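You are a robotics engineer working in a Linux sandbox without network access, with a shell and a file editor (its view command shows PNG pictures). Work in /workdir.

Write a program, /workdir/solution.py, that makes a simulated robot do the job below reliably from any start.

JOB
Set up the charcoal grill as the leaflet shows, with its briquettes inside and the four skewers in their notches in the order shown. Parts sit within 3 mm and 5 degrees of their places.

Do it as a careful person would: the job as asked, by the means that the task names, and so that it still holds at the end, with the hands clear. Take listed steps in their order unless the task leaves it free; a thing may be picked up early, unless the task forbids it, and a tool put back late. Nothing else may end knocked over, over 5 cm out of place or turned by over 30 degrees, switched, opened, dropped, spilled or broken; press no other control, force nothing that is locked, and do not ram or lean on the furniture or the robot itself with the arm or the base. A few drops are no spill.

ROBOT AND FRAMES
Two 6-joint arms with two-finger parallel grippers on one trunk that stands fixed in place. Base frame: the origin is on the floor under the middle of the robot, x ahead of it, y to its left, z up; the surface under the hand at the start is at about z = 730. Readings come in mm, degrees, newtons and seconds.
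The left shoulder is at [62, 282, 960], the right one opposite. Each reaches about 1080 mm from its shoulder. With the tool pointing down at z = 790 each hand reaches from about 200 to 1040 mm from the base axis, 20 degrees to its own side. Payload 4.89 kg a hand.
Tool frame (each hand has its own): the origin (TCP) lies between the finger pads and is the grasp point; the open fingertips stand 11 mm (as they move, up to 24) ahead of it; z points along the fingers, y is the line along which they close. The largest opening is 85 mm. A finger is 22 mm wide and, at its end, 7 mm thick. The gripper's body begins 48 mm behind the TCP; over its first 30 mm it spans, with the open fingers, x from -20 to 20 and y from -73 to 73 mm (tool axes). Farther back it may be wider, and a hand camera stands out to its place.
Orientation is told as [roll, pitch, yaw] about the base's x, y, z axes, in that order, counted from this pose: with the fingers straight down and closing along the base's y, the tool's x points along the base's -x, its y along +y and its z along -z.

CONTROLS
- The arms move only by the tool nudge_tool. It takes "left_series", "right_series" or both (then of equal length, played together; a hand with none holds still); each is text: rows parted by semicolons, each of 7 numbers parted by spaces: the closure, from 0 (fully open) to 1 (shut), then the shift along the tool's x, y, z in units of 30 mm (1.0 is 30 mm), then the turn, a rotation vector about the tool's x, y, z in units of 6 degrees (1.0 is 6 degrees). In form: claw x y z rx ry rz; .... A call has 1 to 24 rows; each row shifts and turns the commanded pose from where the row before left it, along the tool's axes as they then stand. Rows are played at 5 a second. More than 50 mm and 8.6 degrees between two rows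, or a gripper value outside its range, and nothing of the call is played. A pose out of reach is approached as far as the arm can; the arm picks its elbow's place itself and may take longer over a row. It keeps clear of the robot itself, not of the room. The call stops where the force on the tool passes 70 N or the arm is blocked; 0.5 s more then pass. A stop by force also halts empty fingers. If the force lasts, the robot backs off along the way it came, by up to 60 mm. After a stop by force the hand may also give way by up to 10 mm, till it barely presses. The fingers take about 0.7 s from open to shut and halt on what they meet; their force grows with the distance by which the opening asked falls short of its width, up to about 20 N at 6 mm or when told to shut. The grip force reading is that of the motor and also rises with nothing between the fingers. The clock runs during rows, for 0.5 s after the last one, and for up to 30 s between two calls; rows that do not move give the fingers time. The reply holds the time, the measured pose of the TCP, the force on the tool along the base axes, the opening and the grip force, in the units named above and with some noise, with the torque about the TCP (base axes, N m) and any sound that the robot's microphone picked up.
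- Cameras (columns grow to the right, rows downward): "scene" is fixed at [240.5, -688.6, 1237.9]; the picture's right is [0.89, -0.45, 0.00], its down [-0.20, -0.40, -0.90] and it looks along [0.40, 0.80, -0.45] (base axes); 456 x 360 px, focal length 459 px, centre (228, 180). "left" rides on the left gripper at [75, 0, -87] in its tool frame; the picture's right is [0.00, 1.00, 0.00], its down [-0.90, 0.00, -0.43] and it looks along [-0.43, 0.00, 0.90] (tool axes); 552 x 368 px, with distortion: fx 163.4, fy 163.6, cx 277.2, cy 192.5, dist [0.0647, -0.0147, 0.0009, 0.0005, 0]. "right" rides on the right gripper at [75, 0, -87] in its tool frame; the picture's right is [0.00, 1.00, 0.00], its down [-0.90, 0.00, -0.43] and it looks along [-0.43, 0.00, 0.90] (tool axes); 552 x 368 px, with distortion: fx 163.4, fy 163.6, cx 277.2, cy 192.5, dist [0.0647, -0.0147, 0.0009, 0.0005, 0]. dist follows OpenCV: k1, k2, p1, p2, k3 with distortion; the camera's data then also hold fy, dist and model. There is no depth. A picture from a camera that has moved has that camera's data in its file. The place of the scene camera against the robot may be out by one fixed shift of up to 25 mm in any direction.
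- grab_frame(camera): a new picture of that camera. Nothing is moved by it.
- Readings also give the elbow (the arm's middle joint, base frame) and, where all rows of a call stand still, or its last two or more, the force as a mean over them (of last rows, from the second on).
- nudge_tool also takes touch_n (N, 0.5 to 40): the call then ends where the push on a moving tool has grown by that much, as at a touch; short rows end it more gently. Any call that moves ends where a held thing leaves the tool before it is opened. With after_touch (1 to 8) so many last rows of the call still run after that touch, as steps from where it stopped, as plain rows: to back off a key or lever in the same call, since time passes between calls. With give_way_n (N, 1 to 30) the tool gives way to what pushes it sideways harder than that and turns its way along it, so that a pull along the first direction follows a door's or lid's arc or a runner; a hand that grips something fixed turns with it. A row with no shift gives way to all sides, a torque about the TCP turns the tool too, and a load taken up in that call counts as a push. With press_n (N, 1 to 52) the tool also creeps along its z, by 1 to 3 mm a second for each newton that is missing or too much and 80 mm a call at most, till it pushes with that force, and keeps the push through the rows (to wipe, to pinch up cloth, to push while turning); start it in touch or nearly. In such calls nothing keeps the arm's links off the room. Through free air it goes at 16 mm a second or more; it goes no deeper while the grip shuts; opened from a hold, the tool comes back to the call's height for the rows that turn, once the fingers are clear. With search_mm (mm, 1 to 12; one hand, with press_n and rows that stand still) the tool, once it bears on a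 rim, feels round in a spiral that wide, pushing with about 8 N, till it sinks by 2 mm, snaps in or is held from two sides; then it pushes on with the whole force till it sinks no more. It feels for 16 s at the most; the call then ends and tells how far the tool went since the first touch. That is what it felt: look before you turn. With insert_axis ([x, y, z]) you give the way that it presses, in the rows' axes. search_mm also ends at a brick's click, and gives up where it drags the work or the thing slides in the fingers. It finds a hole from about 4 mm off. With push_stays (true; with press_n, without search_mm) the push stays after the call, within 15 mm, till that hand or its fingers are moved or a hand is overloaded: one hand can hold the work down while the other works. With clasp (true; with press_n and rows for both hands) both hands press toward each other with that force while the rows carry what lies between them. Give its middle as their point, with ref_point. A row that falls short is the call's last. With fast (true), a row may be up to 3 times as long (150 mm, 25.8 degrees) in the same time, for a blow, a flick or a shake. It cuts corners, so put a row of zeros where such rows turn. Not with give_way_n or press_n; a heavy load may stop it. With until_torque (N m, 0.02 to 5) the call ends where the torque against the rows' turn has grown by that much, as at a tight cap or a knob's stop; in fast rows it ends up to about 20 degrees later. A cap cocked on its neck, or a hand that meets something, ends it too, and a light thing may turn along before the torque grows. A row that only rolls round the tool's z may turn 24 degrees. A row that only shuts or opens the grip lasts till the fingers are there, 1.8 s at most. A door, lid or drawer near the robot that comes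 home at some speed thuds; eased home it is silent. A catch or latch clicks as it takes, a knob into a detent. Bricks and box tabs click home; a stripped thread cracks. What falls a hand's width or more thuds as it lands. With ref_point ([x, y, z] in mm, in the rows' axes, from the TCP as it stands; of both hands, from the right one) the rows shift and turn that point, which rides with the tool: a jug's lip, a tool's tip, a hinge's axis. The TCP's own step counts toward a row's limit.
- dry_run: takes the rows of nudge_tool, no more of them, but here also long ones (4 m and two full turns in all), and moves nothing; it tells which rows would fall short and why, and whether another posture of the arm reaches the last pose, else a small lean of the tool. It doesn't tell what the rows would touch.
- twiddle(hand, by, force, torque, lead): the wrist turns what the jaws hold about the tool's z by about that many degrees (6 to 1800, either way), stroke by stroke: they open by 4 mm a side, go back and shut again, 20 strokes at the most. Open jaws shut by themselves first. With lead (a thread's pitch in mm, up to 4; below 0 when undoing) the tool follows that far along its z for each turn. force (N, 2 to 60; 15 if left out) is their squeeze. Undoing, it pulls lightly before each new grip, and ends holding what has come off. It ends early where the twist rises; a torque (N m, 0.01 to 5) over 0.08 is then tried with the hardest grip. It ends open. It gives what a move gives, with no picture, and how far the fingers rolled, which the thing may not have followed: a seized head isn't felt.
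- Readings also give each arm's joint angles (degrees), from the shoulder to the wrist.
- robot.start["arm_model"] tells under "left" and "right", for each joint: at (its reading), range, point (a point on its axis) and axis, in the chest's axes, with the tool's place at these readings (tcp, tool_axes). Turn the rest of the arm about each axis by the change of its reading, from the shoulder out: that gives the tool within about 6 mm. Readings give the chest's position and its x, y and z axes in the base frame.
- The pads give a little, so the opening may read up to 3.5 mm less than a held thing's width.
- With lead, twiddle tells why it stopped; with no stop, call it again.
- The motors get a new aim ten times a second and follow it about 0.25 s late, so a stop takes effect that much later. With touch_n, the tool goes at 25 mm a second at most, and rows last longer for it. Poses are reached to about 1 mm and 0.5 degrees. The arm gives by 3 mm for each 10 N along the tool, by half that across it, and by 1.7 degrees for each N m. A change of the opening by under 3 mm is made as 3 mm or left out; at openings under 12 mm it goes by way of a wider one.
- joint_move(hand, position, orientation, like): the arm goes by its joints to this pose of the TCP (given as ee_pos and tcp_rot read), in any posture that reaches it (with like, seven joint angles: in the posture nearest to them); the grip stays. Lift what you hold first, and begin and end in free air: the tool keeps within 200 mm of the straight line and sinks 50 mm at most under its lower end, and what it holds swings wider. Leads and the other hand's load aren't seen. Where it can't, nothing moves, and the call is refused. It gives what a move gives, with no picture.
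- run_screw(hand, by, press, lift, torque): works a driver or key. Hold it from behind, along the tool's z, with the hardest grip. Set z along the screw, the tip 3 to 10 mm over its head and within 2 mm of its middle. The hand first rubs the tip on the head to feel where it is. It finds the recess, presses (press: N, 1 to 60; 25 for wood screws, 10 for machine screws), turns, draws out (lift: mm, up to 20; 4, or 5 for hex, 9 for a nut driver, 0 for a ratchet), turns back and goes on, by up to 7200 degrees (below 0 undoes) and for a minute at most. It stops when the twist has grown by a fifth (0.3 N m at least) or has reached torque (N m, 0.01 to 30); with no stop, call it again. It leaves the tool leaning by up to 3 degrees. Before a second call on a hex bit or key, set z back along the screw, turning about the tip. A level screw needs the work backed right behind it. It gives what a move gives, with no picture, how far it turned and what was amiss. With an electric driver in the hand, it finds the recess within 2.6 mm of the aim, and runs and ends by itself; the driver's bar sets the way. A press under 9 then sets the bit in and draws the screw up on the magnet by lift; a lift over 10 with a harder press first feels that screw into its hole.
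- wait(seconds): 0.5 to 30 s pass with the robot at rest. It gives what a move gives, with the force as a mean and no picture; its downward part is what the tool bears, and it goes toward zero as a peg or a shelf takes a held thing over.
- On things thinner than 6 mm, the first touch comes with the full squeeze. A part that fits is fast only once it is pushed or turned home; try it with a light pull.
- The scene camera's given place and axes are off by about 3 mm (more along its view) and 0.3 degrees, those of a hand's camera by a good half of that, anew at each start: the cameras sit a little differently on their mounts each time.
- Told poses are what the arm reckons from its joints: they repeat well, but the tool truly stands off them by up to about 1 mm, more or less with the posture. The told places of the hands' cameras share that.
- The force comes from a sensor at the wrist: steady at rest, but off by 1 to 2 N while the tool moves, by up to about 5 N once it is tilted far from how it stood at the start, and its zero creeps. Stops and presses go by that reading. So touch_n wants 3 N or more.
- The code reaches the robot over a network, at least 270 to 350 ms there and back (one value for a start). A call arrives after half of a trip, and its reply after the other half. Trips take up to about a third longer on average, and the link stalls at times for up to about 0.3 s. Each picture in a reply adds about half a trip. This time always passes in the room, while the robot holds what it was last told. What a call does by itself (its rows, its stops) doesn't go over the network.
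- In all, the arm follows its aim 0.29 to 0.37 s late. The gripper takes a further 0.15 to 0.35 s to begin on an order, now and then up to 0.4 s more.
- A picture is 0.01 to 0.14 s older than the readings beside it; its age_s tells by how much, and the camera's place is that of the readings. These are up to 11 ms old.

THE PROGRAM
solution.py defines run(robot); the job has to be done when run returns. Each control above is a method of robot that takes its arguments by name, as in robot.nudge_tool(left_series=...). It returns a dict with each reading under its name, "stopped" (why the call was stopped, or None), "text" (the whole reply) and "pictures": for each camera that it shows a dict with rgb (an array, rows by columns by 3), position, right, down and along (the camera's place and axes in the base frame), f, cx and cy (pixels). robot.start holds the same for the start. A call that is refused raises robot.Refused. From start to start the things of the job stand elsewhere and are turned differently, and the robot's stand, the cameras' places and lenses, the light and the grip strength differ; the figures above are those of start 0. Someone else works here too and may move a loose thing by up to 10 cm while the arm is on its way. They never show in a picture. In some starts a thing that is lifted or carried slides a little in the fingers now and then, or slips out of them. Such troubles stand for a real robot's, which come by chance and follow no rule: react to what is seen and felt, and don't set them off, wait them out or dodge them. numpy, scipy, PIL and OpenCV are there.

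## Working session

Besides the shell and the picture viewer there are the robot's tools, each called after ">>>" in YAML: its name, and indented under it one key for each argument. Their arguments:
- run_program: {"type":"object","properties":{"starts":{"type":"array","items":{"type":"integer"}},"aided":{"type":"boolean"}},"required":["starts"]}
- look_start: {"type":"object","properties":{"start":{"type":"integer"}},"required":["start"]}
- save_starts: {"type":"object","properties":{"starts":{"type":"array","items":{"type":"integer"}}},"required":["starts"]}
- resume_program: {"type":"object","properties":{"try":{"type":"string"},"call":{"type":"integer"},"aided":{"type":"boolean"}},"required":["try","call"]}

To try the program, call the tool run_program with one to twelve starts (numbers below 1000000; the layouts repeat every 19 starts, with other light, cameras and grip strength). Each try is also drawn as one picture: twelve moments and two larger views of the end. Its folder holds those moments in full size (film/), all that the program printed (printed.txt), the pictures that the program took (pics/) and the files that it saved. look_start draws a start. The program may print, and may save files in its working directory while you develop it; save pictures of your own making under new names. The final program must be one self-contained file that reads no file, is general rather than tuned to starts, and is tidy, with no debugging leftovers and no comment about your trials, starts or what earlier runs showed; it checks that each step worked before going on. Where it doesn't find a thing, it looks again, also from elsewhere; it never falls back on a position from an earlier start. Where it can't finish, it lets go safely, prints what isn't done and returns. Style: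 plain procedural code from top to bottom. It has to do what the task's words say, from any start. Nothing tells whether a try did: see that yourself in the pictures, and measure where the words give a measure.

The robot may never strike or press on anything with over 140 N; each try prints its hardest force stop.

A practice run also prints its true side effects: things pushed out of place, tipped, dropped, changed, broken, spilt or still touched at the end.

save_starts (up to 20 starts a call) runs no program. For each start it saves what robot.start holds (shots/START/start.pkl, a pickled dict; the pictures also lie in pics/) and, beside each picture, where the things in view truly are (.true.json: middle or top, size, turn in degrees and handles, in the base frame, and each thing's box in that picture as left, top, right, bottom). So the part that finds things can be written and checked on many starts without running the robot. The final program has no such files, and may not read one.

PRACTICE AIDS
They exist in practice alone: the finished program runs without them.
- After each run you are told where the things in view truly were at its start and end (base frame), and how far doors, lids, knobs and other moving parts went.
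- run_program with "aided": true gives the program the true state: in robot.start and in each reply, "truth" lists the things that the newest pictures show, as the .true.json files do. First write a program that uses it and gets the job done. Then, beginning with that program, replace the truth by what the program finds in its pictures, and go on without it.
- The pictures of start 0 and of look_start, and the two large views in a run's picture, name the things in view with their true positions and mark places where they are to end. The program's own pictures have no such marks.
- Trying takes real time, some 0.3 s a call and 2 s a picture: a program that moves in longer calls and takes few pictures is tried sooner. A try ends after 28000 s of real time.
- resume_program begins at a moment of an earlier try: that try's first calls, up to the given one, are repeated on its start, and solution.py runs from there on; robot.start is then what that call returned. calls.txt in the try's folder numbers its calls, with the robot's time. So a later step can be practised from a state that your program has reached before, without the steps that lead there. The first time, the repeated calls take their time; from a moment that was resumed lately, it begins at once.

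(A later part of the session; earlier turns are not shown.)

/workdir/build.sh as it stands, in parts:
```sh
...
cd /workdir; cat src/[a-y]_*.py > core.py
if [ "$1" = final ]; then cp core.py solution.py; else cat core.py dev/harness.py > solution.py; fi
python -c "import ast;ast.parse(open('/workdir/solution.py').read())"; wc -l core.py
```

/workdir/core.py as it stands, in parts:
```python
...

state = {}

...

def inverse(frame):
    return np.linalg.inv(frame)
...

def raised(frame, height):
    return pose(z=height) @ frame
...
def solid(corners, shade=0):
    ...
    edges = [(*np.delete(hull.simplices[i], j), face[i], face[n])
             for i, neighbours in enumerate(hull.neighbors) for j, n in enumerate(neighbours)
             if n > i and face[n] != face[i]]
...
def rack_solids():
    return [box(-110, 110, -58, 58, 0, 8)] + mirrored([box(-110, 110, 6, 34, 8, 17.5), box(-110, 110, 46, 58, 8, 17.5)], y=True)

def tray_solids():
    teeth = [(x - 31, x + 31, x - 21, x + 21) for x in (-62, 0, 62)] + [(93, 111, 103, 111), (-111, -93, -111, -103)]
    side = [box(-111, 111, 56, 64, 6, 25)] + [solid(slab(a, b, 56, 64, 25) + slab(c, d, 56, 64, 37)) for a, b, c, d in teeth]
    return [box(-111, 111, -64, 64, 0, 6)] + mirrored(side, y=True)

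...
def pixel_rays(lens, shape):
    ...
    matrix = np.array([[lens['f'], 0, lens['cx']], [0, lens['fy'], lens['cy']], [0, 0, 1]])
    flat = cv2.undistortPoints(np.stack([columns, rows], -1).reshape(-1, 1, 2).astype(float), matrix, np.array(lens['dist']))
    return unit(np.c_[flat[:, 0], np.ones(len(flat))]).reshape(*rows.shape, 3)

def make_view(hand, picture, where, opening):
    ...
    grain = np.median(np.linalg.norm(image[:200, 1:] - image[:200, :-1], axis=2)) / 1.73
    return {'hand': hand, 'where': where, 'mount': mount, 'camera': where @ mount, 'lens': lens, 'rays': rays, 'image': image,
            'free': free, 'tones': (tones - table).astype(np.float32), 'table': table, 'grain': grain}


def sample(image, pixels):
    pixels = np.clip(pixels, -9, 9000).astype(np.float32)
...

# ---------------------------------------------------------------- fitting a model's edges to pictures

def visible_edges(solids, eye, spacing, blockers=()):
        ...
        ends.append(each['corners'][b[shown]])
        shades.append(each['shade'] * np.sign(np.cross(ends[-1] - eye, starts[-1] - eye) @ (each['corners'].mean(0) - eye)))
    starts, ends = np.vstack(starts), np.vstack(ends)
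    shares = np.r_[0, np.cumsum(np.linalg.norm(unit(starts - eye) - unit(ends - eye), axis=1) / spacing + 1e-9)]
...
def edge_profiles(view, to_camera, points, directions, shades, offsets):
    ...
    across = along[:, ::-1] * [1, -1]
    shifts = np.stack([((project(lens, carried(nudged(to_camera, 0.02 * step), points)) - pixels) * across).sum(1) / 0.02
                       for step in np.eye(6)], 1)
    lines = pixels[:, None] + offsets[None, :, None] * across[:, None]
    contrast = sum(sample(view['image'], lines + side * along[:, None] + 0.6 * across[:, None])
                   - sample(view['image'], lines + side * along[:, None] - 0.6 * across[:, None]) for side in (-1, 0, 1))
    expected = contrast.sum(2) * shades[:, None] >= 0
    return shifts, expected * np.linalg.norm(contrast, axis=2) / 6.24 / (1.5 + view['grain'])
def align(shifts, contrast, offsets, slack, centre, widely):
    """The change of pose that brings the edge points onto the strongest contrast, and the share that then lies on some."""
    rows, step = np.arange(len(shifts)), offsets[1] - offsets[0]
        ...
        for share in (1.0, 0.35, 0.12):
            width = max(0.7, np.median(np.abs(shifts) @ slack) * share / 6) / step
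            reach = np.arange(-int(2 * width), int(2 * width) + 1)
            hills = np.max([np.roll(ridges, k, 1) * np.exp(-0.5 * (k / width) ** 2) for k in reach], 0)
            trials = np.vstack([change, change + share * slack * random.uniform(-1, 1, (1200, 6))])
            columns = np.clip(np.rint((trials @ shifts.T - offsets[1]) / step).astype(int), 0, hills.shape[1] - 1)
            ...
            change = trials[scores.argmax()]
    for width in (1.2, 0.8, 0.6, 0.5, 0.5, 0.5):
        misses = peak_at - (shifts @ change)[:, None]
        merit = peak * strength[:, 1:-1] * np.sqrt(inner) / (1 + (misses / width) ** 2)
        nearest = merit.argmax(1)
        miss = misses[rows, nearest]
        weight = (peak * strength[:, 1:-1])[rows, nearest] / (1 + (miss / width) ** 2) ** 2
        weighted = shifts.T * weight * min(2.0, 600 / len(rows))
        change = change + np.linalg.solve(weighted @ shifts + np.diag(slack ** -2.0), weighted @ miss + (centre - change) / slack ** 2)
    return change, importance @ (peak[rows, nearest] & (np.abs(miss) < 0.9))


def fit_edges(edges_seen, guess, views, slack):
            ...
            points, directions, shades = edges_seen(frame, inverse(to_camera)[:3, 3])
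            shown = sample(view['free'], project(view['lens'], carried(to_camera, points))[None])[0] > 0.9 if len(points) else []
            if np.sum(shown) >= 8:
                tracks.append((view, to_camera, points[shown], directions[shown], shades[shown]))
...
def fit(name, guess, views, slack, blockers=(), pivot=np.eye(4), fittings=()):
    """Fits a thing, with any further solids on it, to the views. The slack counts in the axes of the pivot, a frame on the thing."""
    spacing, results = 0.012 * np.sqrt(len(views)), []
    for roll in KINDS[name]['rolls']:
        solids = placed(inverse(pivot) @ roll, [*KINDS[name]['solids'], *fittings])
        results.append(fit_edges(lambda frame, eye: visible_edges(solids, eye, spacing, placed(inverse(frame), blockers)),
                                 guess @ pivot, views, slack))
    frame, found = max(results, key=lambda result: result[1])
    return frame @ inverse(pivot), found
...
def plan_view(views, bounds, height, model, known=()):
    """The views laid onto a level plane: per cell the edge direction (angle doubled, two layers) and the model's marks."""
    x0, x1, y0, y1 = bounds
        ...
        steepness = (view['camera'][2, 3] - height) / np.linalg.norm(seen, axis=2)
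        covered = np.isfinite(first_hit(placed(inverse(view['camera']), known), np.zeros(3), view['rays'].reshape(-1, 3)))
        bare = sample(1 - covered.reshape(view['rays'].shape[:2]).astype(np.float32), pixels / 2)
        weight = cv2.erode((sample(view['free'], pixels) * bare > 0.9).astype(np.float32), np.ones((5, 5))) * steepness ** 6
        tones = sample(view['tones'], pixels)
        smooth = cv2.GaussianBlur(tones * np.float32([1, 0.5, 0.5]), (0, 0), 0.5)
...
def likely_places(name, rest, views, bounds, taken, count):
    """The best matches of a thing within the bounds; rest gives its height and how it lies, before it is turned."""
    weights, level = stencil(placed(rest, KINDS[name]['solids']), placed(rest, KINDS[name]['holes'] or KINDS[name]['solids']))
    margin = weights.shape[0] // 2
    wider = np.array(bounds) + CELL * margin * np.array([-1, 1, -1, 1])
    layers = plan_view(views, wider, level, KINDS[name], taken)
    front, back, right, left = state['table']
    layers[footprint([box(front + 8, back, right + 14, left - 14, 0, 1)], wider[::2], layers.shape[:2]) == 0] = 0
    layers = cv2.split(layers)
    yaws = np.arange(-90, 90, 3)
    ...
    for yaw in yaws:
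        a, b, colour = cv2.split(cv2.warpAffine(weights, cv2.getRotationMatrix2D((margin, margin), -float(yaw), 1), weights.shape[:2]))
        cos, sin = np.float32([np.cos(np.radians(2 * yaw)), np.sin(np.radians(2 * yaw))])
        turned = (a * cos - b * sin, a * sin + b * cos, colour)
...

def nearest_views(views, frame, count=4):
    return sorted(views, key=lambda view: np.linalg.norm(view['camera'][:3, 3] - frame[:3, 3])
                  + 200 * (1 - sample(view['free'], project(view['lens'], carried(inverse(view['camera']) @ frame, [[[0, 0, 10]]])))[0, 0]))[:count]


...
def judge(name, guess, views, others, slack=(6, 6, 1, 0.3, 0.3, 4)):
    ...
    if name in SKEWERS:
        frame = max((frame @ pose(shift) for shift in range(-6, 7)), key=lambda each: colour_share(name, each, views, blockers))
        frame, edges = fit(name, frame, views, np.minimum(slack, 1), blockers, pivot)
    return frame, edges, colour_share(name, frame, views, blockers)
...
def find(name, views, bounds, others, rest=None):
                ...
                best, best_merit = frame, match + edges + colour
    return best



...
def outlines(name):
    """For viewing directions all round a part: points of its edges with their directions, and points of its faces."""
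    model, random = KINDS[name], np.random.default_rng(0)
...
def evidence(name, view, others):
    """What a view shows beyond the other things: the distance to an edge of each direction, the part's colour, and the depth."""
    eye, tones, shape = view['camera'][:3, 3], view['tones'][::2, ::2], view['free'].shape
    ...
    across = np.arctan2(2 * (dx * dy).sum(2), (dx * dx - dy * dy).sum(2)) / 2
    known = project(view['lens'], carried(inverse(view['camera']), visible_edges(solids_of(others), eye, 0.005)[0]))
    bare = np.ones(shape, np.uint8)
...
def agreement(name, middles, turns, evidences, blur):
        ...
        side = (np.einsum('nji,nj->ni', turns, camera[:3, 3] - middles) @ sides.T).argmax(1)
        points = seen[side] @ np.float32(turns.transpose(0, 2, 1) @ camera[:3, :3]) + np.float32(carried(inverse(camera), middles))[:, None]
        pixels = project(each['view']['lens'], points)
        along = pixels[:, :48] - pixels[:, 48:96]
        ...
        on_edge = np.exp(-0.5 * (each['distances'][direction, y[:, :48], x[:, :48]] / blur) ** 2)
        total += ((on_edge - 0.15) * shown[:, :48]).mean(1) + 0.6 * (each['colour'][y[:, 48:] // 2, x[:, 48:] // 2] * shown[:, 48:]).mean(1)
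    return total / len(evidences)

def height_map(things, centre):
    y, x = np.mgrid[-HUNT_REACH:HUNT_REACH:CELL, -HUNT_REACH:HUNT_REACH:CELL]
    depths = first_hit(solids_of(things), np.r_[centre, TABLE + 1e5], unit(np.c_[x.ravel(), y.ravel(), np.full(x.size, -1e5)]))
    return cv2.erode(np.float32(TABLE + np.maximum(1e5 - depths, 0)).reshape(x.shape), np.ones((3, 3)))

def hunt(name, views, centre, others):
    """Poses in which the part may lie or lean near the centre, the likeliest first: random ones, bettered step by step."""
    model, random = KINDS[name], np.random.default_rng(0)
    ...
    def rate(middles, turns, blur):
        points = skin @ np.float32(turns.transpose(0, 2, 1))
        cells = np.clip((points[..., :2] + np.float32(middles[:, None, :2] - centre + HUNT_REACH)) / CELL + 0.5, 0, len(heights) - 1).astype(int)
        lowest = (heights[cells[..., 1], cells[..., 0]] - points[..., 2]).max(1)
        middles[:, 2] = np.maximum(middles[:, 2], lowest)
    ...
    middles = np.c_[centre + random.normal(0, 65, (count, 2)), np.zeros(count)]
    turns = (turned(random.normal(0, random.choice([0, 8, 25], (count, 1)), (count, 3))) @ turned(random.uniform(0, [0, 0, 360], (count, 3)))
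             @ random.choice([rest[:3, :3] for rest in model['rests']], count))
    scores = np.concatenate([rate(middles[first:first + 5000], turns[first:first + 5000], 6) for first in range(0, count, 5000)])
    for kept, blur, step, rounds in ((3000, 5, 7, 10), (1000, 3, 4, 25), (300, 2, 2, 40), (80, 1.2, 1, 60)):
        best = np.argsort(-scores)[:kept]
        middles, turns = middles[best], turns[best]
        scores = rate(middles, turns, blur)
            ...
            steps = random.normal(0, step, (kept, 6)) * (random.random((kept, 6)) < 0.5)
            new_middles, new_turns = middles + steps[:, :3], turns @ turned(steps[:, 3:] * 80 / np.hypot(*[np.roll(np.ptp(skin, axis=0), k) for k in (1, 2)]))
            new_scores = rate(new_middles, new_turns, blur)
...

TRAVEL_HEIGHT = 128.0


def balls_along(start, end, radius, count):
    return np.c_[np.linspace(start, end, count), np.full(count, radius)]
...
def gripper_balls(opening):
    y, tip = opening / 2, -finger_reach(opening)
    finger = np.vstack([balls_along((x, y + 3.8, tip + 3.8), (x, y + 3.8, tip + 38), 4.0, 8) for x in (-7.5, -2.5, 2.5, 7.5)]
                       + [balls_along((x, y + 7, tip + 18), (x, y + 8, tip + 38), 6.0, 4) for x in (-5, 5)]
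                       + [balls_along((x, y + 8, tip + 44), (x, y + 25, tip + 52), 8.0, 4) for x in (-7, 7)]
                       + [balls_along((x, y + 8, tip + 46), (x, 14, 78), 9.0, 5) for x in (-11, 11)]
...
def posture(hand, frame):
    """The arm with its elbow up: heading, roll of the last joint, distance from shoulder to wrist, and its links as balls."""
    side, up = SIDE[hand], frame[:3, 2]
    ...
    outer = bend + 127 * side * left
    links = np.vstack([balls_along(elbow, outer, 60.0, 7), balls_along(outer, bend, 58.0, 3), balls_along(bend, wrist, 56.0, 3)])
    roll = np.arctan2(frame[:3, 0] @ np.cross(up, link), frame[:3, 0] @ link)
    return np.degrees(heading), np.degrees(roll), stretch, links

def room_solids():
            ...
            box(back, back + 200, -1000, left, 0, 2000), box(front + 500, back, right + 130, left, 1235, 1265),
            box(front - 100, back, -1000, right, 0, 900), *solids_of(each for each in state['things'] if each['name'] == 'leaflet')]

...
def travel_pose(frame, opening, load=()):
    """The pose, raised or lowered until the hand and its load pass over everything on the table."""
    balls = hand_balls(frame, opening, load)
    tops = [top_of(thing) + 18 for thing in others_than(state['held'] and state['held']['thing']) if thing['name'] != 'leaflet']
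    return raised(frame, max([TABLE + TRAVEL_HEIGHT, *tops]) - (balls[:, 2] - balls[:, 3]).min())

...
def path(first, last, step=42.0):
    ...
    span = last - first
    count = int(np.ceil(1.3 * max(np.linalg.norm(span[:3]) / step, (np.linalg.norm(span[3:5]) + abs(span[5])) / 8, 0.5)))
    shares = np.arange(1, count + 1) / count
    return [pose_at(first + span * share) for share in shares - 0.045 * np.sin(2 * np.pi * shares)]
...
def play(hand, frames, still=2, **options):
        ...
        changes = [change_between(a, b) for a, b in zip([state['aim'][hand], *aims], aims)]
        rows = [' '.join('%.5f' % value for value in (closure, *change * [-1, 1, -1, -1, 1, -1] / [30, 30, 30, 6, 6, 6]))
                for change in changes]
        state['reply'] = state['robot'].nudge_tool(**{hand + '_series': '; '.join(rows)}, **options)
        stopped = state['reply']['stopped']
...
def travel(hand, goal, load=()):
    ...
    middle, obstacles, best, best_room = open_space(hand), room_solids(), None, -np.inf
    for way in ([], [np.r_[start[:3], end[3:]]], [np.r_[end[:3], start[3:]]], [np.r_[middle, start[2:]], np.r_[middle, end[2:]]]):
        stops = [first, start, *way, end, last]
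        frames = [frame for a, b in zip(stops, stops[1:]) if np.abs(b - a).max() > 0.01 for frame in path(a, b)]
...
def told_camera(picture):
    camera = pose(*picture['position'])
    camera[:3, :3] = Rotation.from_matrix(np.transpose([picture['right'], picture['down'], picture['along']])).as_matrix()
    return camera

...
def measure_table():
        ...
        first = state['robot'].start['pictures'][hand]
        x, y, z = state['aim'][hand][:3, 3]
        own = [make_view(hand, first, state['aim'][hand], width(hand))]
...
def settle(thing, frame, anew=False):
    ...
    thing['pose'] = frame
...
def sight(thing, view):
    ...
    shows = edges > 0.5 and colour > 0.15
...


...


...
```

```bash
cd /workdir && . ./env.sh && cp -r src src_v12 && cat > dev/regress.py <<'E'
"""Replays a logged run's pictures and replies through the current code; tells where the calls first differ."""
import sys,pickle,cv2,numpy as np,importlib.util,hashlib
d=pickle.load(open('/workdir/runs/%s/log.pkl'%sys.argv[1],'rb'))
def unpack(r):
    r=dict(r); r['pictures']={k:dict(p,rgb=cv2.imdecode(p['rgb'],1)) for k,p in r['pictures'].items()}; return r
class Done(BaseException): pass
class Robot:
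    class Refused(Exception): pass
    start=unpack(d['start']); k=0; worst=0
    def __getattr__(s,m):
        def call(**kw):
            if s.k>=len(d['log']): print('more calls than logged'); raise Done
            M,K,R=d['log'][s.k]; s.k+=1
            if M!=m or set(K)!=set(kw): print('differs at',s.k,m,M,list(K),list(kw)); raise Done
            for key in kw:
                if 'series' in key:
                    a,b=(np.array(x.replace(';',' ').split(),float) for x in (kw[key],K[key]))
                    if len(a)!=len(b) or np.abs(a-b).max()>0.02: print('rows differ at',s.k,len(a),len(b)); raise Done
                    s.worst=max(s.worst,np.abs(a-b).max())
            return unpack(R)
        return call
G={}; exec(compile(open(sys.argv[2] if len(sys.argv)>2 else '/workdir/core.py').read(),'core','exec'),G); r=Robot()
try: G['run'](r)
except Done: pass
print(sys.argv[1],'calls',r.k,'of',len(d['log']),'worst',r.worst)
E
cat > tmp/e.py <<'E'
from dev.sub import sub
sub('src/a_head.py',
('''             for i, neighbours in enumerate(hull.neighbors) for j, n in enumerate(neighbours)''','''             for i, adjoining in enumerate(hull.neighbors) for j, n in enumerate(adjoining)'''),
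('''def raised(frame, height):''','''def axes_in(frame, other):
    """The same as a pose, seen from the other frame."""
    return inverse(other) @ frame


def raised(frame, height):''') if False else ('state = {}','state = {}'))
sub('src/b_parts.py',
('''    return [box(-110, 110, -58, 58, 0, 8)] + mirrored([box(-110, 110, 6, 34, 8, 17.5), box(-110, 110, 46, 58, 8, 17.5)], y=True)''',
'''    ribs = [box(-110, 110, 6, 34, 8, 17.5), box(-110, 110, 46, 58, 8, 17.5)]
    return [box(-110, 110, -58, 58, 0, 8)] + mirrored(ribs, y=True)'''),
('''    side = [box(-111, 111, 56, 64, 6, 25)] + [solid(slab(a, b, 56, 64, 25) + slab(c, d, 56, 64, 37)) for a, b, c, d in teeth]
    return [box(-111, 111, -64, 64, 0, 6)] + mirrored(side, y=True)''',
'''    comb = [solid(slab(a, b, 56, 64, 25) + slab(c, d, 56, 64, 37)) for a, b, c, d in teeth]
    return [box(-111, 111, -64, 64, 0, 6)] + mirrored([box(-111, 111, 56, 64, 6, 25), *comb], y=True)'''))
sub('src/c_camera.py',
('''    flat = cv2.undistortPoints(np.stack([columns, rows], -1).reshape(-1, 1, 2).astype(float), matrix, np.array(lens['dist']))
''','''    pixels = np.stack([columns, rows], -1).reshape(-1, 1, 2).astype(float)
    flat = cv2.undistortPoints(pixels, matrix, np.array(lens['dist']))
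'''),
('''    return {'hand': hand, 'where': where, 'mount': mount, 'camera': where @ mount, 'lens': lens, 'rays': rays, 'image': image,
''','''    return {'where': where, 'mount': mount, 'camera': where @ mount, 'lens': lens, 'rays': rays, 'image': image,
'''),
('''def sample(image, pixels):''','''def pixels_of(view, points):
    return project(view['lens'], carried(inverse(view['camera']), points))


def sample(image, pixels):'''))
sub('src/d_fit.py',
('''        shades.append(each['shade'] * np.sign(np.cross(ends[-1] - eye, starts[-1] - eye) @ (each['corners'].mean(0) - eye)))
''','''        inner_side = np.sign(np.cross(ends[-1] - eye, starts[-1] - eye) @ (each['corners'].mean(0) - eye))
        shades.append(each['shade'] * inner_side)
'''),
('''    shifts = np.stack([((project(lens, carried(nudged(to_camera, 0.02 * step), points)) - pixels) * across).sum(1) / 0.02
                       for step in np.eye(6)], 1)
    lines = pixels[:, None] + offsets[None, :, None] * across[:, None]
    contrast = sum(sample(view['image'], lines + side * along[:, None] + 0.6 * across[:, None])
                   - sample(view['image'], lines + side * along[:, None] - 0.6 * across[:, None]) for side in (-1, 0, 1))
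''','''    moved = [project(lens, carried(nudged(to_camera, 0.02 * step), points)) for step in np.eye(6)]
    shifts = np.stack([((each - pixels) * across).sum(1) / 0.02 for each in moved], 1)
    lines = pixels[:, None] + offsets[None, :, None] * across[:, None]
    contrast = sum(sign * sample(view['image'], lines + side * along[:, None] + 0.6 * sign * across[:, None])
                   for side in (-1, 0, 1) for sign in (1, -1))
'''),
('''"""The change of pose that brings the edge points onto the strongest contrast, and the share that then lies on some."""''',
 '''"""The change of pose that brings the edge points onto the strongest contrast, and the share that finds some."""'''),
('''            width = max(0.7, np.median(np.abs(shifts) @ slack) * share / 6) / step
            reach = np.arange(-int(2 * width), int(2 * width) + 1)
            hills = np.max([np.roll(ridges, k, 1) * np.exp(-0.5 * (k / width) ** 2) for k in reach], 0)
''','''            blur = max(0.7, np.median(np.abs(shifts) @ slack) * share / 6) / step
            reach = np.arange(-int(2 * blur), int(2 * blur) + 1)
            hills = np.max([np.roll(ridges, k, 1) * np.exp(-0.5 * (k / blur) ** 2) for k in reach], 0)
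'''),
('for width in (1.2, 0.8','for blur in (1.2, 0.8'),('(misses / width)','(misses / blur)'),('(miss / width)','(miss / blur)'),
('''        change = change + np.linalg.solve(weighted @ shifts + np.diag(slack ** -2.0), weighted @ miss + (centre - change) / slack ** 2)
''','''        change = change + np.linalg.solve(weighted @ shifts + np.diag(slack ** -2.0),
                                          weighted @ miss + (centre - change) / slack ** 2)
'''),
('''            shown = sample(view['free'], project(view['lens'], carried(to_camera, points))[None])[0] > 0.9 if len(points) else []
''','''            pixels = project(view['lens'], carried(to_camera, points))
            shown = sample(view['free'], pixels[None])[0] > 0.9 if len(points) else []
'''),
('''    """Fits a thing, with any further solids on it, to the views. The slack counts in the axes of the pivot, a frame on the thing."""
    spacing, results = 0.012 * np.sqrt(len(views)), []
    for roll in KINDS[name]['rolls']:
        solids = placed(inverse(pivot) @ roll, [*KINDS[name]['solids'], *fittings])
        results.append(fit_edges(lambda frame, eye: visible_edges(solids, eye, spacing, placed(inverse(frame), blockers)),
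                                 guess @ pivot, views, slack))
''','''    """Fits a thing, with any further solids on it, to the views. The slack counts in the pivot, a frame on it."""
    def edges_seen(frame, eye):
        return visible_edges(solids, eye, 0.012 * np.sqrt(len(views)), placed(inverse(frame), blockers))

    results = []
    for roll in KINDS[name]['rolls']:
        solids = placed(inverse(pivot) @ roll, [*KINDS[name]['solids'], *fittings])
        results.append(fit_edges(edges_seen, guess @ pivot, views, slack))
'''))
sub('src/e_search.py',
('''"""The views laid onto a level plane: per cell the edge direction (angle doubled, two layers) and the model's marks."""''',
 '''"""The views laid onto a level plane: per cell the edge direction (doubled, two layers) and the model's marks."""'''),
('''        covered = np.isfinite(first_hit(placed(inverse(view['camera']), known), np.zeros(3), view['rays'].reshape(-1, 3)))
        bare = sample(1 - covered.reshape(view['rays'].shape[:2]).astype(np.float32), pixels / 2)
        weight = cv2.erode((sample(view['free'], pixels) * bare > 0.9).astype(np.float32), np.ones((5, 5))) * steepness ** 6
''','''        depths = first_hit(placed(inverse(view['camera']), known), np.zeros(3), view['rays'].reshape(-1, 3))
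        bare = sample(np.float32(np.isinf(depths)).reshape(view['rays'].shape[:2]), pixels / 2)
        weight = cv2.erode(np.float32(sample(view['free'], pixels) * bare > 0.9), np.ones((5, 5))) * steepness ** 6
'''),
('''    weights, level = stencil(placed(rest, KINDS[name]['solids']), placed(rest, KINDS[name]['holes'] or KINDS[name]['solids']))
''','''    model = KINDS[name]
    weights, level = stencil(placed(rest, model['solids']), placed(rest, model['holes'] or model['solids']))
'''),("plan_view(views, wider, level, KINDS[name], taken)","plan_view(views, wider, level, model, taken)"),
('''        a, b, colour = cv2.split(cv2.warpAffine(weights, cv2.getRotationMatrix2D((margin, margin), -float(yaw), 1), weights.shape[:2]))
''','''        turn = cv2.getRotationMatrix2D((margin, margin), -float(yaw), 1)
        a, b, colour = cv2.split(cv2.warpAffine(weights, turn, weights.shape[:2]))
'''),
('''def nearest_views(views, frame, count=4):
    return sorted(views, key=lambda view: np.linalg.norm(view['camera'][:3, 3] - frame[:3, 3])
                  + 200 * (1 - sample(view['free'], project(view['lens'], carried(inverse(view['camera']) @ frame, [[[0, 0, 10]]])))[0, 0]))[:count]
''','''def nearest_views(views, frame):
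    """The four views that show a place best."""
    def remoteness(view):
        shown = sample(view['free'], pixels_of(view, carried(frame, [[[0, 0, 10]]])))[0, 0]
        return np.linalg.norm(view['camera'][:3, 3] - frame[:3, 3]) + 200 * (1 - shown)

    return sorted(views, key=remoteness)[:4]
'''),
('''        frame = max((frame @ pose(shift) for shift in range(-6, 7)), key=lambda each: colour_share(name, each, views, blockers))
''','''        slid = [frame @ pose(shift) for shift in range(-6, 7)]
        frame = max(slid, key=lambda each: colour_share(name, each, views, blockers))
'''),
('''    return best

''','''    return best
'''))
sub('src/e_tumble.py',
('''"""What a view shows beyond the other things: the distance to an edge of each direction, the part's colour, and the depth."""''',
 '''"""What a view shows beyond the other things: the distance to an edge of each direction, colour, and depth."""'''),
('''    known = project(view['lens'], carried(inverse(view['camera']), visible_edges(solids_of(others), eye, 0.005)[0]))''',
 '''    known = pixels_of(view, visible_edges(solids_of(others), eye, 0.005)[0])'''),
('''        points = seen[side] @ np.float32(turns.transpose(0, 2, 1) @ camera[:3, :3]) + np.float32(carried(inverse(camera), middles))[:, None]
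''','''        points = (seen[side] @ np.float32(turns.transpose(0, 2, 1) @ camera[:3, :3])
                  + np.float32(carried(inverse(camera), middles))[:, None])
'''),
('''        total += ((on_edge - 0.15) * shown[:, :48]).mean(1) + 0.6 * (each['colour'][y[:, 48:] // 2, x[:, 48:] // 2] * shown[:, 48:]).mean(1)
''','''        in_colour = each['colour'][y[:, 48:] // 2, x[:, 48:] // 2]
        total += ((on_edge - 0.15) * shown[:, :48]).mean(1) + 0.6 * (in_colour * shown[:, 48:]).mean(1)
'''),
('''    depths = first_hit(solids_of(things), np.r_[centre, TABLE + 1e5], unit(np.c_[x.ravel(), y.ravel(), np.full(x.size, -1e5)]))
''','''    rays = unit(np.c_[x.ravel(), y.ravel(), np.full(x.size, -1e5)])
    depths = first_hit(solids_of(things), np.r_[centre, TABLE + 1e5], rays)
'''),
('''"""Poses in which the part may lie or lean near the centre, the likeliest first: random ones, bettered step by step."""''',
 '''"""Poses in which the part may lie or lean near the centre, the likeliest first: random ones, bettered in steps."""'''),
('''        cells = np.clip((points[..., :2] + np.float32(middles[:, None, :2] - centre + HUNT_REACH)) / CELL + 0.5, 0, len(heights) - 1).astype(int)
''','''        on_map = points[..., :2] + np.float32(middles[:, None, :2] - centre + HUNT_REACH)
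        cells = np.clip(on_map / CELL + 0.5, 0, len(heights) - 1).astype(int)
'''),
('''    turns = (turned(random.normal(0, random.choice([0, 8, 25], (count, 1)), (count, 3))) @ turned(random.uniform(0, [0, 0, 360], (count, 3)))
             @ random.choice([rest[:3, :3] for rest in model['rests']], count))
    scores = np.concatenate([rate(middles[first:first + 5000], turns[first:first + 5000], 6) for first in range(0, count, 5000)])
''','''    turns = (turned(random.normal(0, random.choice([0, 8, 25], (count, 1)), (count, 3)))
             @ turned(random.uniform(0, [0, 0, 360], (count, 3)))
             @ random.choice([rest[:3, :3] for rest in model['rests']], count))
    scores = np.concatenate([rate(*batch, 6) for batch in zip(np.split(middles, 12), np.split(turns, 12))])
    girths = np.hypot(*[np.roll(np.ptp(skin, axis=0), k) for k in (1, 2)])
'''),
('''turns @ turned(steps[:, 3:] * 80 / np.hypot(*[np.roll(np.ptp(skin, axis=0), k) for k in (1, 2)]))''','''turns @ turned(steps[:, 3:] * 80 / girths)'''),
('''    """For viewing directions all round a part: points of its edges with their directions, and points of its faces."""''',
 '''    """For viewing directions all round a part: 48 points a step along its edges, the 48 themselves, 24 on its faces."""'''))
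sub('src/f_motion.py',
('''    finger = np.vstack([balls_along((x, y + 3.8, tip + 3.8), (x, y + 3.8, tip + 38), 4.0, 8) for x in (-7.5, -2.5, 2.5, 7.5)]
''','''    finger = np.vstack([balls_along((x, y + 3.8, tip + 3.8), (x, y + 3.8, tip + 38), 4.0, 8)
                        for x in (-7.5, -2.5, 2.5, 7.5)]
'''),
('''"""The arm with its elbow up: heading, roll of the last joint, distance from shoulder to wrist, and its links as balls."""''',
 '''"""The arm with its elbow up: heading, roll of the last joint, distance from shoulder to wrist, links as balls."""'''),
('''    links = np.vstack([balls_along(elbow, outer, 60.0, 7), balls_along(outer, bend, 58.0, 3), balls_along(bend, wrist, 56.0, 3)])
''','''    links = np.vstack([balls_along(elbow, outer, 60.0, 7), balls_along(outer, bend, 58.0, 3),
                       balls_along(bend, wrist, 56.0, 3)])
'''),
('''    front, back, right, left = state['table']
    return [box(front, back, right, left, 0, TABLE),''','''    front, back, right, left = state['table']
    leaflets = [thing for thing in state['things'] if thing['name'] == 'leaflet']
    return [box(front, back, right, left, 0, TABLE),'''),
('''*solids_of(each for each in state['things'] if each['name'] == 'leaflet')]''','*solids_of(leaflets)]'),
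('''    balls = hand_balls(frame, opening, load)
    tops = [top_of(thing) + 18 for thing in others_than(state['held'] and state['held']['thing']) if thing['name'] != 'leaflet']
''','''    balls, standing = hand_balls(frame, opening, load), others_than(state['held'] and state['held']['thing'])
    tops = [top_of(thing) + 18 for thing in standing if thing['name'] != 'leaflet']
'''),
('''    count = int(np.ceil(1.3 * max(np.linalg.norm(span[:3]) / step, (np.linalg.norm(span[3:5]) + abs(span[5])) / 8, 0.5)))
''','''    shift, turn = np.linalg.norm(span[:3]), np.linalg.norm(span[3:5]) + abs(span[5])
    count = int(np.ceil(1.3 * max(shift / step, turn / 8, 0.5)))
'''),
('''        rows = [' '.join('%.5f' % value for value in (closure, *change * [-1, 1, -1, -1, 1, -1] / [30, 30, 30, 6, 6, 6]))
                for change in changes]
''','''        rows = [' '.join('%.5f' % value for value in (closure, *change / ROW_UNITS)) for change in changes]
'''),
('''TRAVEL_HEIGHT = 128.0
''','''TRAVEL_HEIGHT = 128.0
# The units of a row of nudge_tool; the tool's x and z point the other way than those of a hand's frame.
ROW_UNITS = np.array([-30, 30, -30, -6, 6, -6])
'''),
('''    for way in ([], [np.r_[start[:3], end[3:]]], [np.r_[end[:3], start[3:]]], [np.r_[middle, start[2:]], np.r_[middle, end[2:]]]):
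''','''    turn_first, turn_last = [np.r_[start[:3], end[3:]]], [np.r_[end[:3], start[3:]]]
    for way in ([], turn_first, turn_last, [np.r_[middle, start[2:]], np.r_[middle, end[2:]]]):
'''),
('''    camera = pose(*picture['position'])
    camera[:3, :3] = Rotation.from_matrix(np.transpose([picture['right'], picture['down'], picture['along']])).as_matrix()
''','''    camera, axes = pose(*picture['position']), np.transpose([picture['right'], picture['down'], picture['along']])
    camera[:3, :3] = Rotation.from_matrix(axes).as_matrix()
'''))
sub('src/g_task.py',("        x, y, z = state['aim'][hand][:3, 3]","        _, y, z = state['aim'][hand][:3, 3]"))
sub('src/g_update.py',
('''"""Notes a thing's new pose, and with the base's that of all parts in it. Anew: its height and attitude have changed."""''',
 '''"""Notes a thing's new pose, with the base's also those of the parts in it. Anew: it rests in another way now."""'''),
('''    shows = edges > 0.5 and colour > 0.15
    if shows:
        settle(thing, frame)
    return shows
''','''    found = edges > 0.5 and colour > 0.15
    if found:
        settle(thing, frame)
    return found
'''),
('''    frame, edges = fit('base', levelled(base), views, slack, solids_of(neighbours(others_than(base, *fitted), base['pose'])),
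''','''    blockers = solids_of(neighbours(others_than(base, *fitted), base['pose']))
    frame, edges = fit('base', levelled(base), views, slack, blockers,
'''),
('''    return min(pairs, key=lambda pair: np.linalg.norm(carried(pair[0], corners) - carried(pair[1], corners), axis=1).max())[1]
''','''    distances = [np.linalg.norm(carried(now, corners) - carried(then, corners), axis=1).max() for now, then in pairs]
    return pairs[np.argmin(distances)][1]
'''),
('''"""Notes where a part near the centre is: in a place in the base, at rest, or anyhow. Tells how well it shows there."""''',
 '''"""Notes where a part near the centre is: in a place in the base, at rest, or anyhow. Tells how well it shows."""'''),
('''        if on_table(middle_of(name, guess)) and all(np.abs(change_between(other, guess)).max() > 6 for other in guesses):
''','''        if on_table(middle_of(name, guess)) and all(difference(other, guess) > 6 for other in guesses):
'''),
('''    slack = (10, 10, 0.7, 0.3, 0.3, 6) if thing['place'] is None else (2, 2, 0.7, 0.3, 0.3, 2)
    frame, edges, colour = judge(thing['name'], levelled(thing) if thing['place'] is None else thing['pose'], views, others_than(thing), slack)
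    if edges > 0.55 and thing['place'] is None:
        settle(thing, frame)
''','''    if thing['place'] is not None:
        return judge(thing['name'], thing['pose'], views, others_than(thing), (2, 2, 0.7, 0.3, 0.3, 2))[1] > 0.55
    frame, edges, _ = judge(thing['name'], levelled(thing), views, others_than(thing), (10, 10, 0.7, 0.3, 0.3, 6))
    if edges > 0.55:
        settle(thing, frame)
'''),
('''        merit = locate(thing, views, centre) if thing['name'] in PLACES else shows(thing, views) or relocate(thing, views)
''','''        if thing['name'] in PLACES:
            merit = locate(thing, views, centre)
        else:
            merit = float(shows(thing, views) or relocate(thing, views))
'''))
sub('src/a_head.py',('''def inverse(frame):''','''def difference(first, second):
    """The largest shift or turn between two poses."""
    return np.abs(change_between(first, second)).max()


def inverse(frame):'''))
sub('src/h_plan.py',
('''    across: the part's width there; squeeze: the opening asked; tips: sideways leans that the part follows when it is gripped.
''','''    across: the part's width there; opening: that of the fingers on the way in; squeeze: the one asked to grip it;
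    tips: sideways leans that the part follows when it is gripped.
'''),
('''    return [grasp(pose(roll=roll) @ pose(z=depth), across, opening, cost + more, squeeze) for depth, more in ((-7.5, 0), (-5, 2))]
''','''    return [grasp(pose(roll=roll) @ pose(z=depth), across, opening, cost + more, squeeze)
            for depth, more in ((-7.5, 0), (-5, 2))]
'''),
('''    'short wall': wall_grasps(41.5) + [grasp(pose(0, 3.6 * side, z, roll=90 * side) @ pose(yaw=90), 83, 85, 3 + abs(z - 35) / 10)
                                       for z, side in product((35, 18, 52), (1, -1))],
''','''    'short wall': wall_grasps(41.5)
                  + [grasp(pose(0, 3.6 * side, z, roll=90 * side) @ pose(yaw=90), 83, 85, 3 + abs(z - 35) / 10)
                     for z, side in product((35, 18, 52), (1, -1))],
'''),
('''# Each kind's places in the base's frame, how far above them it first comes near its guides, and how far above it may be let go.''',
 '''# For each kind: its places in the base's frame, the height above them at which it first comes near its guides,
# and the height from which on it may be let go.'''),
('''            yield dict(each, take=pinch @ pose(roll=tip) @ back, hold=pinch @ back, pinch=pinch, cost=each['cost'] + abs(tip) / 4,
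                       release=min(each['across'] + 10, each['opening']), load=carried(inverse(pinch @ back), KINDS[name]['corners']))
''','''            yield dict(each, take=pinch @ pose(roll=tip) @ back, hold=pinch @ back, pinch=pinch,
                       cost=each['cost'] + abs(tip) / 4, release=min(each['across'] + 10, each['opening']),
                       load=carried(inverse(pinch @ back), KINDS[name]['corners']))
'''),
('''            options.append(dict(grip, take=flip @ grip['take'], flip=flip, thing=thing, hand=hand, roll=roll, cost=cost))
''','''            options.append(dict(grip, take=flip @ grip['take'], flip=flip, thing=thing, hand=hand, roll=roll,
                                cost=cost))
'''),
('''"""The best of the ways to take a thing, with the one of the targets to which it brings it; None if there is none."""''',
 '''"""The best of the ways to take a thing, with the one of the targets to which it brings it, or None."""'''),
('''            room = min(room_at(hand, put, opening, others, plan['load']) for opening in (plan['across'], plan['release']))
''','''            room = min(room_at(hand, put, plan[opening], others, plan['load']) for opening in ('across', 'release'))
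'''),
('''"""The plan for putting a part down on the bare table, in the first of the attitudes that can be had; None if there is none."""''',
 '''"""The plan for putting a part down on the bare table, in the first of the attitudes that can be had, or None."""'''),
('''"""The plan for pulling a part, with the shut fingertips on its back, to where it can be taken; None if there is none."""''',
 '''"""The plan for pulling a part, with the shut fingertips on its back, to where it can be taken, or None."""'''),
('''        if (on_table((skin[:, :3] + back) / 2 + steps[-1]) and all(clearance(skin + [*step, 0], obstacles) > least for step in steps)
''','''        if (on_table((skin[:, :3] + back) / 2 + steps[-1])
                and all(clearance(skin + [*step, 0], obstacles) > least for step in steps)
'''),
('''            plan = plan_relay(other, list(ways_to_take(other, others_than(other))), KINDS[other['name']]['rests'][:1], [thing])
''','''            ways = list(ways_to_take(other, others_than(other)))
            plan = plan_relay(other, ways, KINDS[other['name']]['rests'][:1], [thing])
'''),
('''"""The plan for a loose part of a kind. Parts of other kinds that have fallen onto the base are cleared off it first."""''',
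 '''"""The plan for a loose part of a kind. Parts of other kinds that have fallen onto the base are cleared first."""'''),
('''        if thing['name'] != name and thing['fallen'] and clearance(skin_of(thing['name'], thing['pose']), hulls_of([base])) < 0:
''','''        if thing['name'] != name and thing['fallen'] and gap_between(thing, base) < 0:
'''),
('''    gaps = [clearance(skin_of(thing['name'], thing['pose']), hulls_of([other])) for other in loose]
''','''    gaps = [gap_between(thing, other) for other in loose]
'''),
('''def plan_setback(thing, loose):''','''def gap_between(thing, other):
    return clearance(skin_of(thing['name'], thing['pose']), hulls_of([other]))


def plan_setback(thing, loose):'''),
('''    for thing in wanted[:1] if wanted[0]['fallen'] else wanted:
        plan = plan_transfer(ways_to_take(thing, others_than(thing)), [base['pose'] @ place for place in free_places(name)])
''','''    targets = [base['pose'] @ place for place in free_places(name)]
    for thing in wanted[:1] if wanted[0]['fallen'] else wanted:
        plan = plan_transfer(ways_to_take(thing, others_than(thing)), targets)
'''))
sub('src/i_act.py',
("        if np.abs(change_between(planned, thing['pose'])).max() > 6:","        if difference(planned, thing['pose']) > 6:"),
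("np.abs(change_between(seat, frame)).max() < 4.8","difference(seat, frame) < 4.8"),
('''    if play(hand, [drawn_back(hold, height) for height in np.linspace(above, 0, int(above / 4) + 2)[1:]], touch_n=6) or not close_on(plan):
''','''    descent = [drawn_back(hold, height) for height in np.linspace(above, 0, int(above / 4) + 2)[1:]]
    if play(hand, descent, touch_n=6) or not close_on(plan):
'''),
('''    far, far_edges = max((fit(name, pose(*sunk * down) @ plan['taken'], own, (5, 0.3, 4, 0.3, 4, 0.3), pivot=plan['pinch'])
                          for sunk in (0, 7, 15, 23)), key=lambda result: result[1])
''','''    sunk = [pose(*depth * down) @ plan['taken'] for depth in (0, 7, 15, 23)]
    far, far_edges = max((fit(name, guess, own, (5, 0.3, 4, 0.3, 4, 0.3), pivot=plan['pinch']) for guess in sunk),
                         key=lambda result: result[1])
'''),
('''"""The legs by which a part goes in, each as (x, y, z, pitch, roll) against its place and whether it stops at a touch.

    A wall dips one end between its guides first, and the pan one corner; that is slid home before the part is levelled.''',
'''"""The legs by which a part goes in: steps (x, y, z, pitch, roll) against its place, and whether a touch ends them.

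    A wall dips one end between its guides first, and the pan one corner; that is slid home before the part is levelled.'''),
('''    for attempt in range(2):
        for stage in range(2):
            view''','''    for _ in range(2):
        for stage in range(2):
            view'''),
('''                frames += [goal(*row) for row in np.linspace(last, step, int(np.linalg.norm(step - last) / pace) + 2)[1:]]
''','''                rows = np.linspace(last, step, int(np.linalg.norm(step - last) / pace) + 2)[1:]
                frames += [goal(*row) for row in rows]
'''))
sub('dev/harness.py',("def _held(r, plan, v):\n    t = plan['thing']","def _held(r, plan, v):\n    t = plan['thing']; v = dict(v, hand=plan['hand'])"))
E
python tmp/e.py && ./build.sh final && grep -n '.\{121,\}' src/*.py | cut -c1-170; grep -n "'hand'\]" src/[c-g]*.py | head; cat dev/brief.sh; sh dev/brief.sh 019 | cut -c1-150
```

```text
1633 core.py
src/f_motion.py:116:    return max(plan['across'] - 6, plan['squeeze'] + 0.9) < width(plan['hand']) < plan['across'] + 3
#!/bin/sh
for d in runs/$1*; do echo "${d#runs/}: $(awk '/DROPPED/{printf " |D:%s", $5} /left the tool/{printf " SLIP(%s)", cur} /==== plan/{ cur=$5; if ($0 ~ /DRAG/) printf " drag"; else if ($0 ~ /RELAY/) {match($0,/across [0-9.]+/); printf " r%s", substr($0,RSTART+7,RLENGTH-7)} } /pick_up -> False/{printf " pf(%s)", cur} /blocked/{printf " blk(%s)", cur} /gone/{printf " gone"} /TROUBLE|Error/{printf " TROUBLE"}' $d/log.txt)"; done
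019_start312:  pf(briquette) |D:briquette |D:briquette |D:rail |D:rail |D:shallot |D:garlic pf(garlic) pf(garlic)
019_start313:  pf(pan) SLIP(grate) |D:briquette TROUBLE SLIP(briquette) |D:briquette blk(briquette) |D:briquette blk(briquette) SLIP(rail) |D:rail |D:
019_start314:  |D:briquette r27 |D:briquette r27 |D:briquette |D:rail r5.8 |D:rail TROUBLE |D:shallot |D:pepper
019_start315:  |D:pan pf(pan) TROUBLE |D:grate r27 blk(briquette) blk(briquette) blk(briquette) blk(briquette) blk(briquette) blk(briquette) blk(briqu
019_start316:  |D:short |D:long pf(long) pf(long) |D:pepper
019_start317:  |D:pan |D:grate |D:briquette SLIP(briquette) |D:briquette |D:rail |D:rail SLIP(rail)
019_start318:  r27 pf(briquette) r27 |D:short |D:long pf(long) |D:long |D:pepper
019_start319:  r27 |D:short |D:short TROUBLE |D:long TROUBLE blk(rail) blk(rail) blk(rail) blk(rail) blk(rail) blk(rail) blk(rail) blk(rail) blk(rail)
019_start320:  |D:pan SLIP(pan) |D:grate |D:briquette blk(short) SLIP(short) |D:rail |D:rail TROUBLE
019_start321:  |D:briquette SLIP(briquette) |D:rail |D:rail TROUBLE |D:tomato |D:shallot |D:garlic |D:pepper r56 pf(briquette) r56 TROUBLE TROUBLE
019_start322:  |D:pan |D:grate r27 pf(briquette) SLIP(short) TROUBLE |D:long
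019_start323:  pf(grate) |D:briquette |D:briquette |D:briquette |D:briquette SLIP(rail) |D:rail |D:tomato |D:shallot r70 pf(long) |D:pepper
```

```bash
cd /workdir && . ./env.sh && cat src_v12/[a-y]_*.py > tmp/core12.py; for r in 021_start402 021_start405; do (python dev/regress.py $r tmp/core12.py &  python dev/regress.py $r; wait); done; grep -m1 -H DROPPED runs/021_start402/log.txt runs/021_start405/log.txt
```

```text
rows differ at 12 56 63
021_start402 calls 12 of 480 worst 0
rows differ at 12 56 63
021_start402 calls 12 of 480 worst 0
rows differ at 12 63 63
021_start405 calls 12 of 445 worst 0
rows differ at 12 63 63
021_start405 calls 12 of 445 worst 0
runs/021_start402/log.txt:[239 514s] !! DROPPED short wall row 2 [804.4, 140.4, 923.5]
runs/021_start405/log.txt:[273 637s] !! DROPPED short wall row 0 [802.6, 213.0, 888.8]
```

```bash
cd /workdir && . ./env.sh && cat > tmp/old_space.py <<'E'

def open_space(hand):
    return np.array([state['table'][0] + 230, state['table'][3] - 450 + 120 * SIDE[hand]])
E
cat tmp/core12.py tmp/old_space.py > tmp/c1.py; cat core.py tmp/old_space.py > tmp/c2.py; for r in 021_start402 021_start405; do (python dev/regress.py $r tmp/c1.py &  python dev/regress.py $r tmp/c2.py; wait); done
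cat > tmp/sv.py <<'E'
from dev.plantest import *
G=travel.__globals__
def play(hand,frames,**k):
    if frames: state['aim'][hand]=frames[-1]
G['play']=play; G['look']=lambda hand: state['aim'][hand]
new=open_space
def old(hand): return np.array([state['table'][0] + 230, state['table'][3] - 450 + 120 * SIDE[hand]])
for L in (0,3,15,16,18):
  for f in (old,new):
    G['open_space']=f
    base=setup(L); state['things']=[]; state.update(reply={h+'_grip_width':85 for h in SIDE},opening={},aim={'left':pose(500,290,1020),'right':pose(500,-150,1020)},parked=None)
    F,_,_,W=state['table']; print(L,' '.join('%d,%d'%(v[0,3]-F,W-v[1,3]) for v in survey()))
E
python tmp/sv.py
```

```text
rows differ at 239 49 35
021_start402 calls 239 of 480 worst 0.0026300000000000004
rows differ at 239 49 35
021_start402 calls 239 of 480 worst 0
rows differ at 273 49 21
021_start405 calls 273 of 445 worst 0
rows differ at 273 49 21
021_start405 calls 273 of 445 worst 0.01691
0 130,790 280,790 415,790 415,590 280,590 130,590 130,400 280,400 415,400 415,195 280,195 130,195
0 130,790 280,790 415,790 415,590 280,590 130,590 130,400 280,400 415,400 415,195 280,195 130,195
3 130,790 280,790 415,790 331,581 275,588 130,590 130,400 280,400 415,400 415,195 280,195 130,195
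3 130,790 280,790 415,790 351,609 265,596 130,590 130,400 280,400 415,400 415,195 280,195 130,195
15 130,790 280,790 415,790 313,579 240,574 130,590 130,400 280,400 415,400 415,195 280,195 130,195
15 130,790 280,790 415,790 350,615 261,602 130,590 130,400 280,400 415,400 415,195 280,195 130,195
16 130,790 280,790 415,790 415,590 280,590 130,590 130,400 280,400 415,400 415,195 280,195 130,195
16 130,790 280,790 415,790 415,590 280,590 130,590 130,400 280,400 415,400 415,195 280,195 130,195
18 130,790 280,790 415,790 350,583 280,590 130,590 130,400 280,400 415,400 415,195 280,195 130,195
18 130,790 280,790 415,790 358,609 280,590 130,590 130,400 280,400 415,400 415,195 280,195 130,195
```

```bash
cd /workdir && . ./env.sh && ./build.sh && echo "_INJECT = ([['tomato','shallot','garlic','pepper']], {n: 0.8 for n in SKEWERS})" >> solution.py
```

```text
1633 core.py
```

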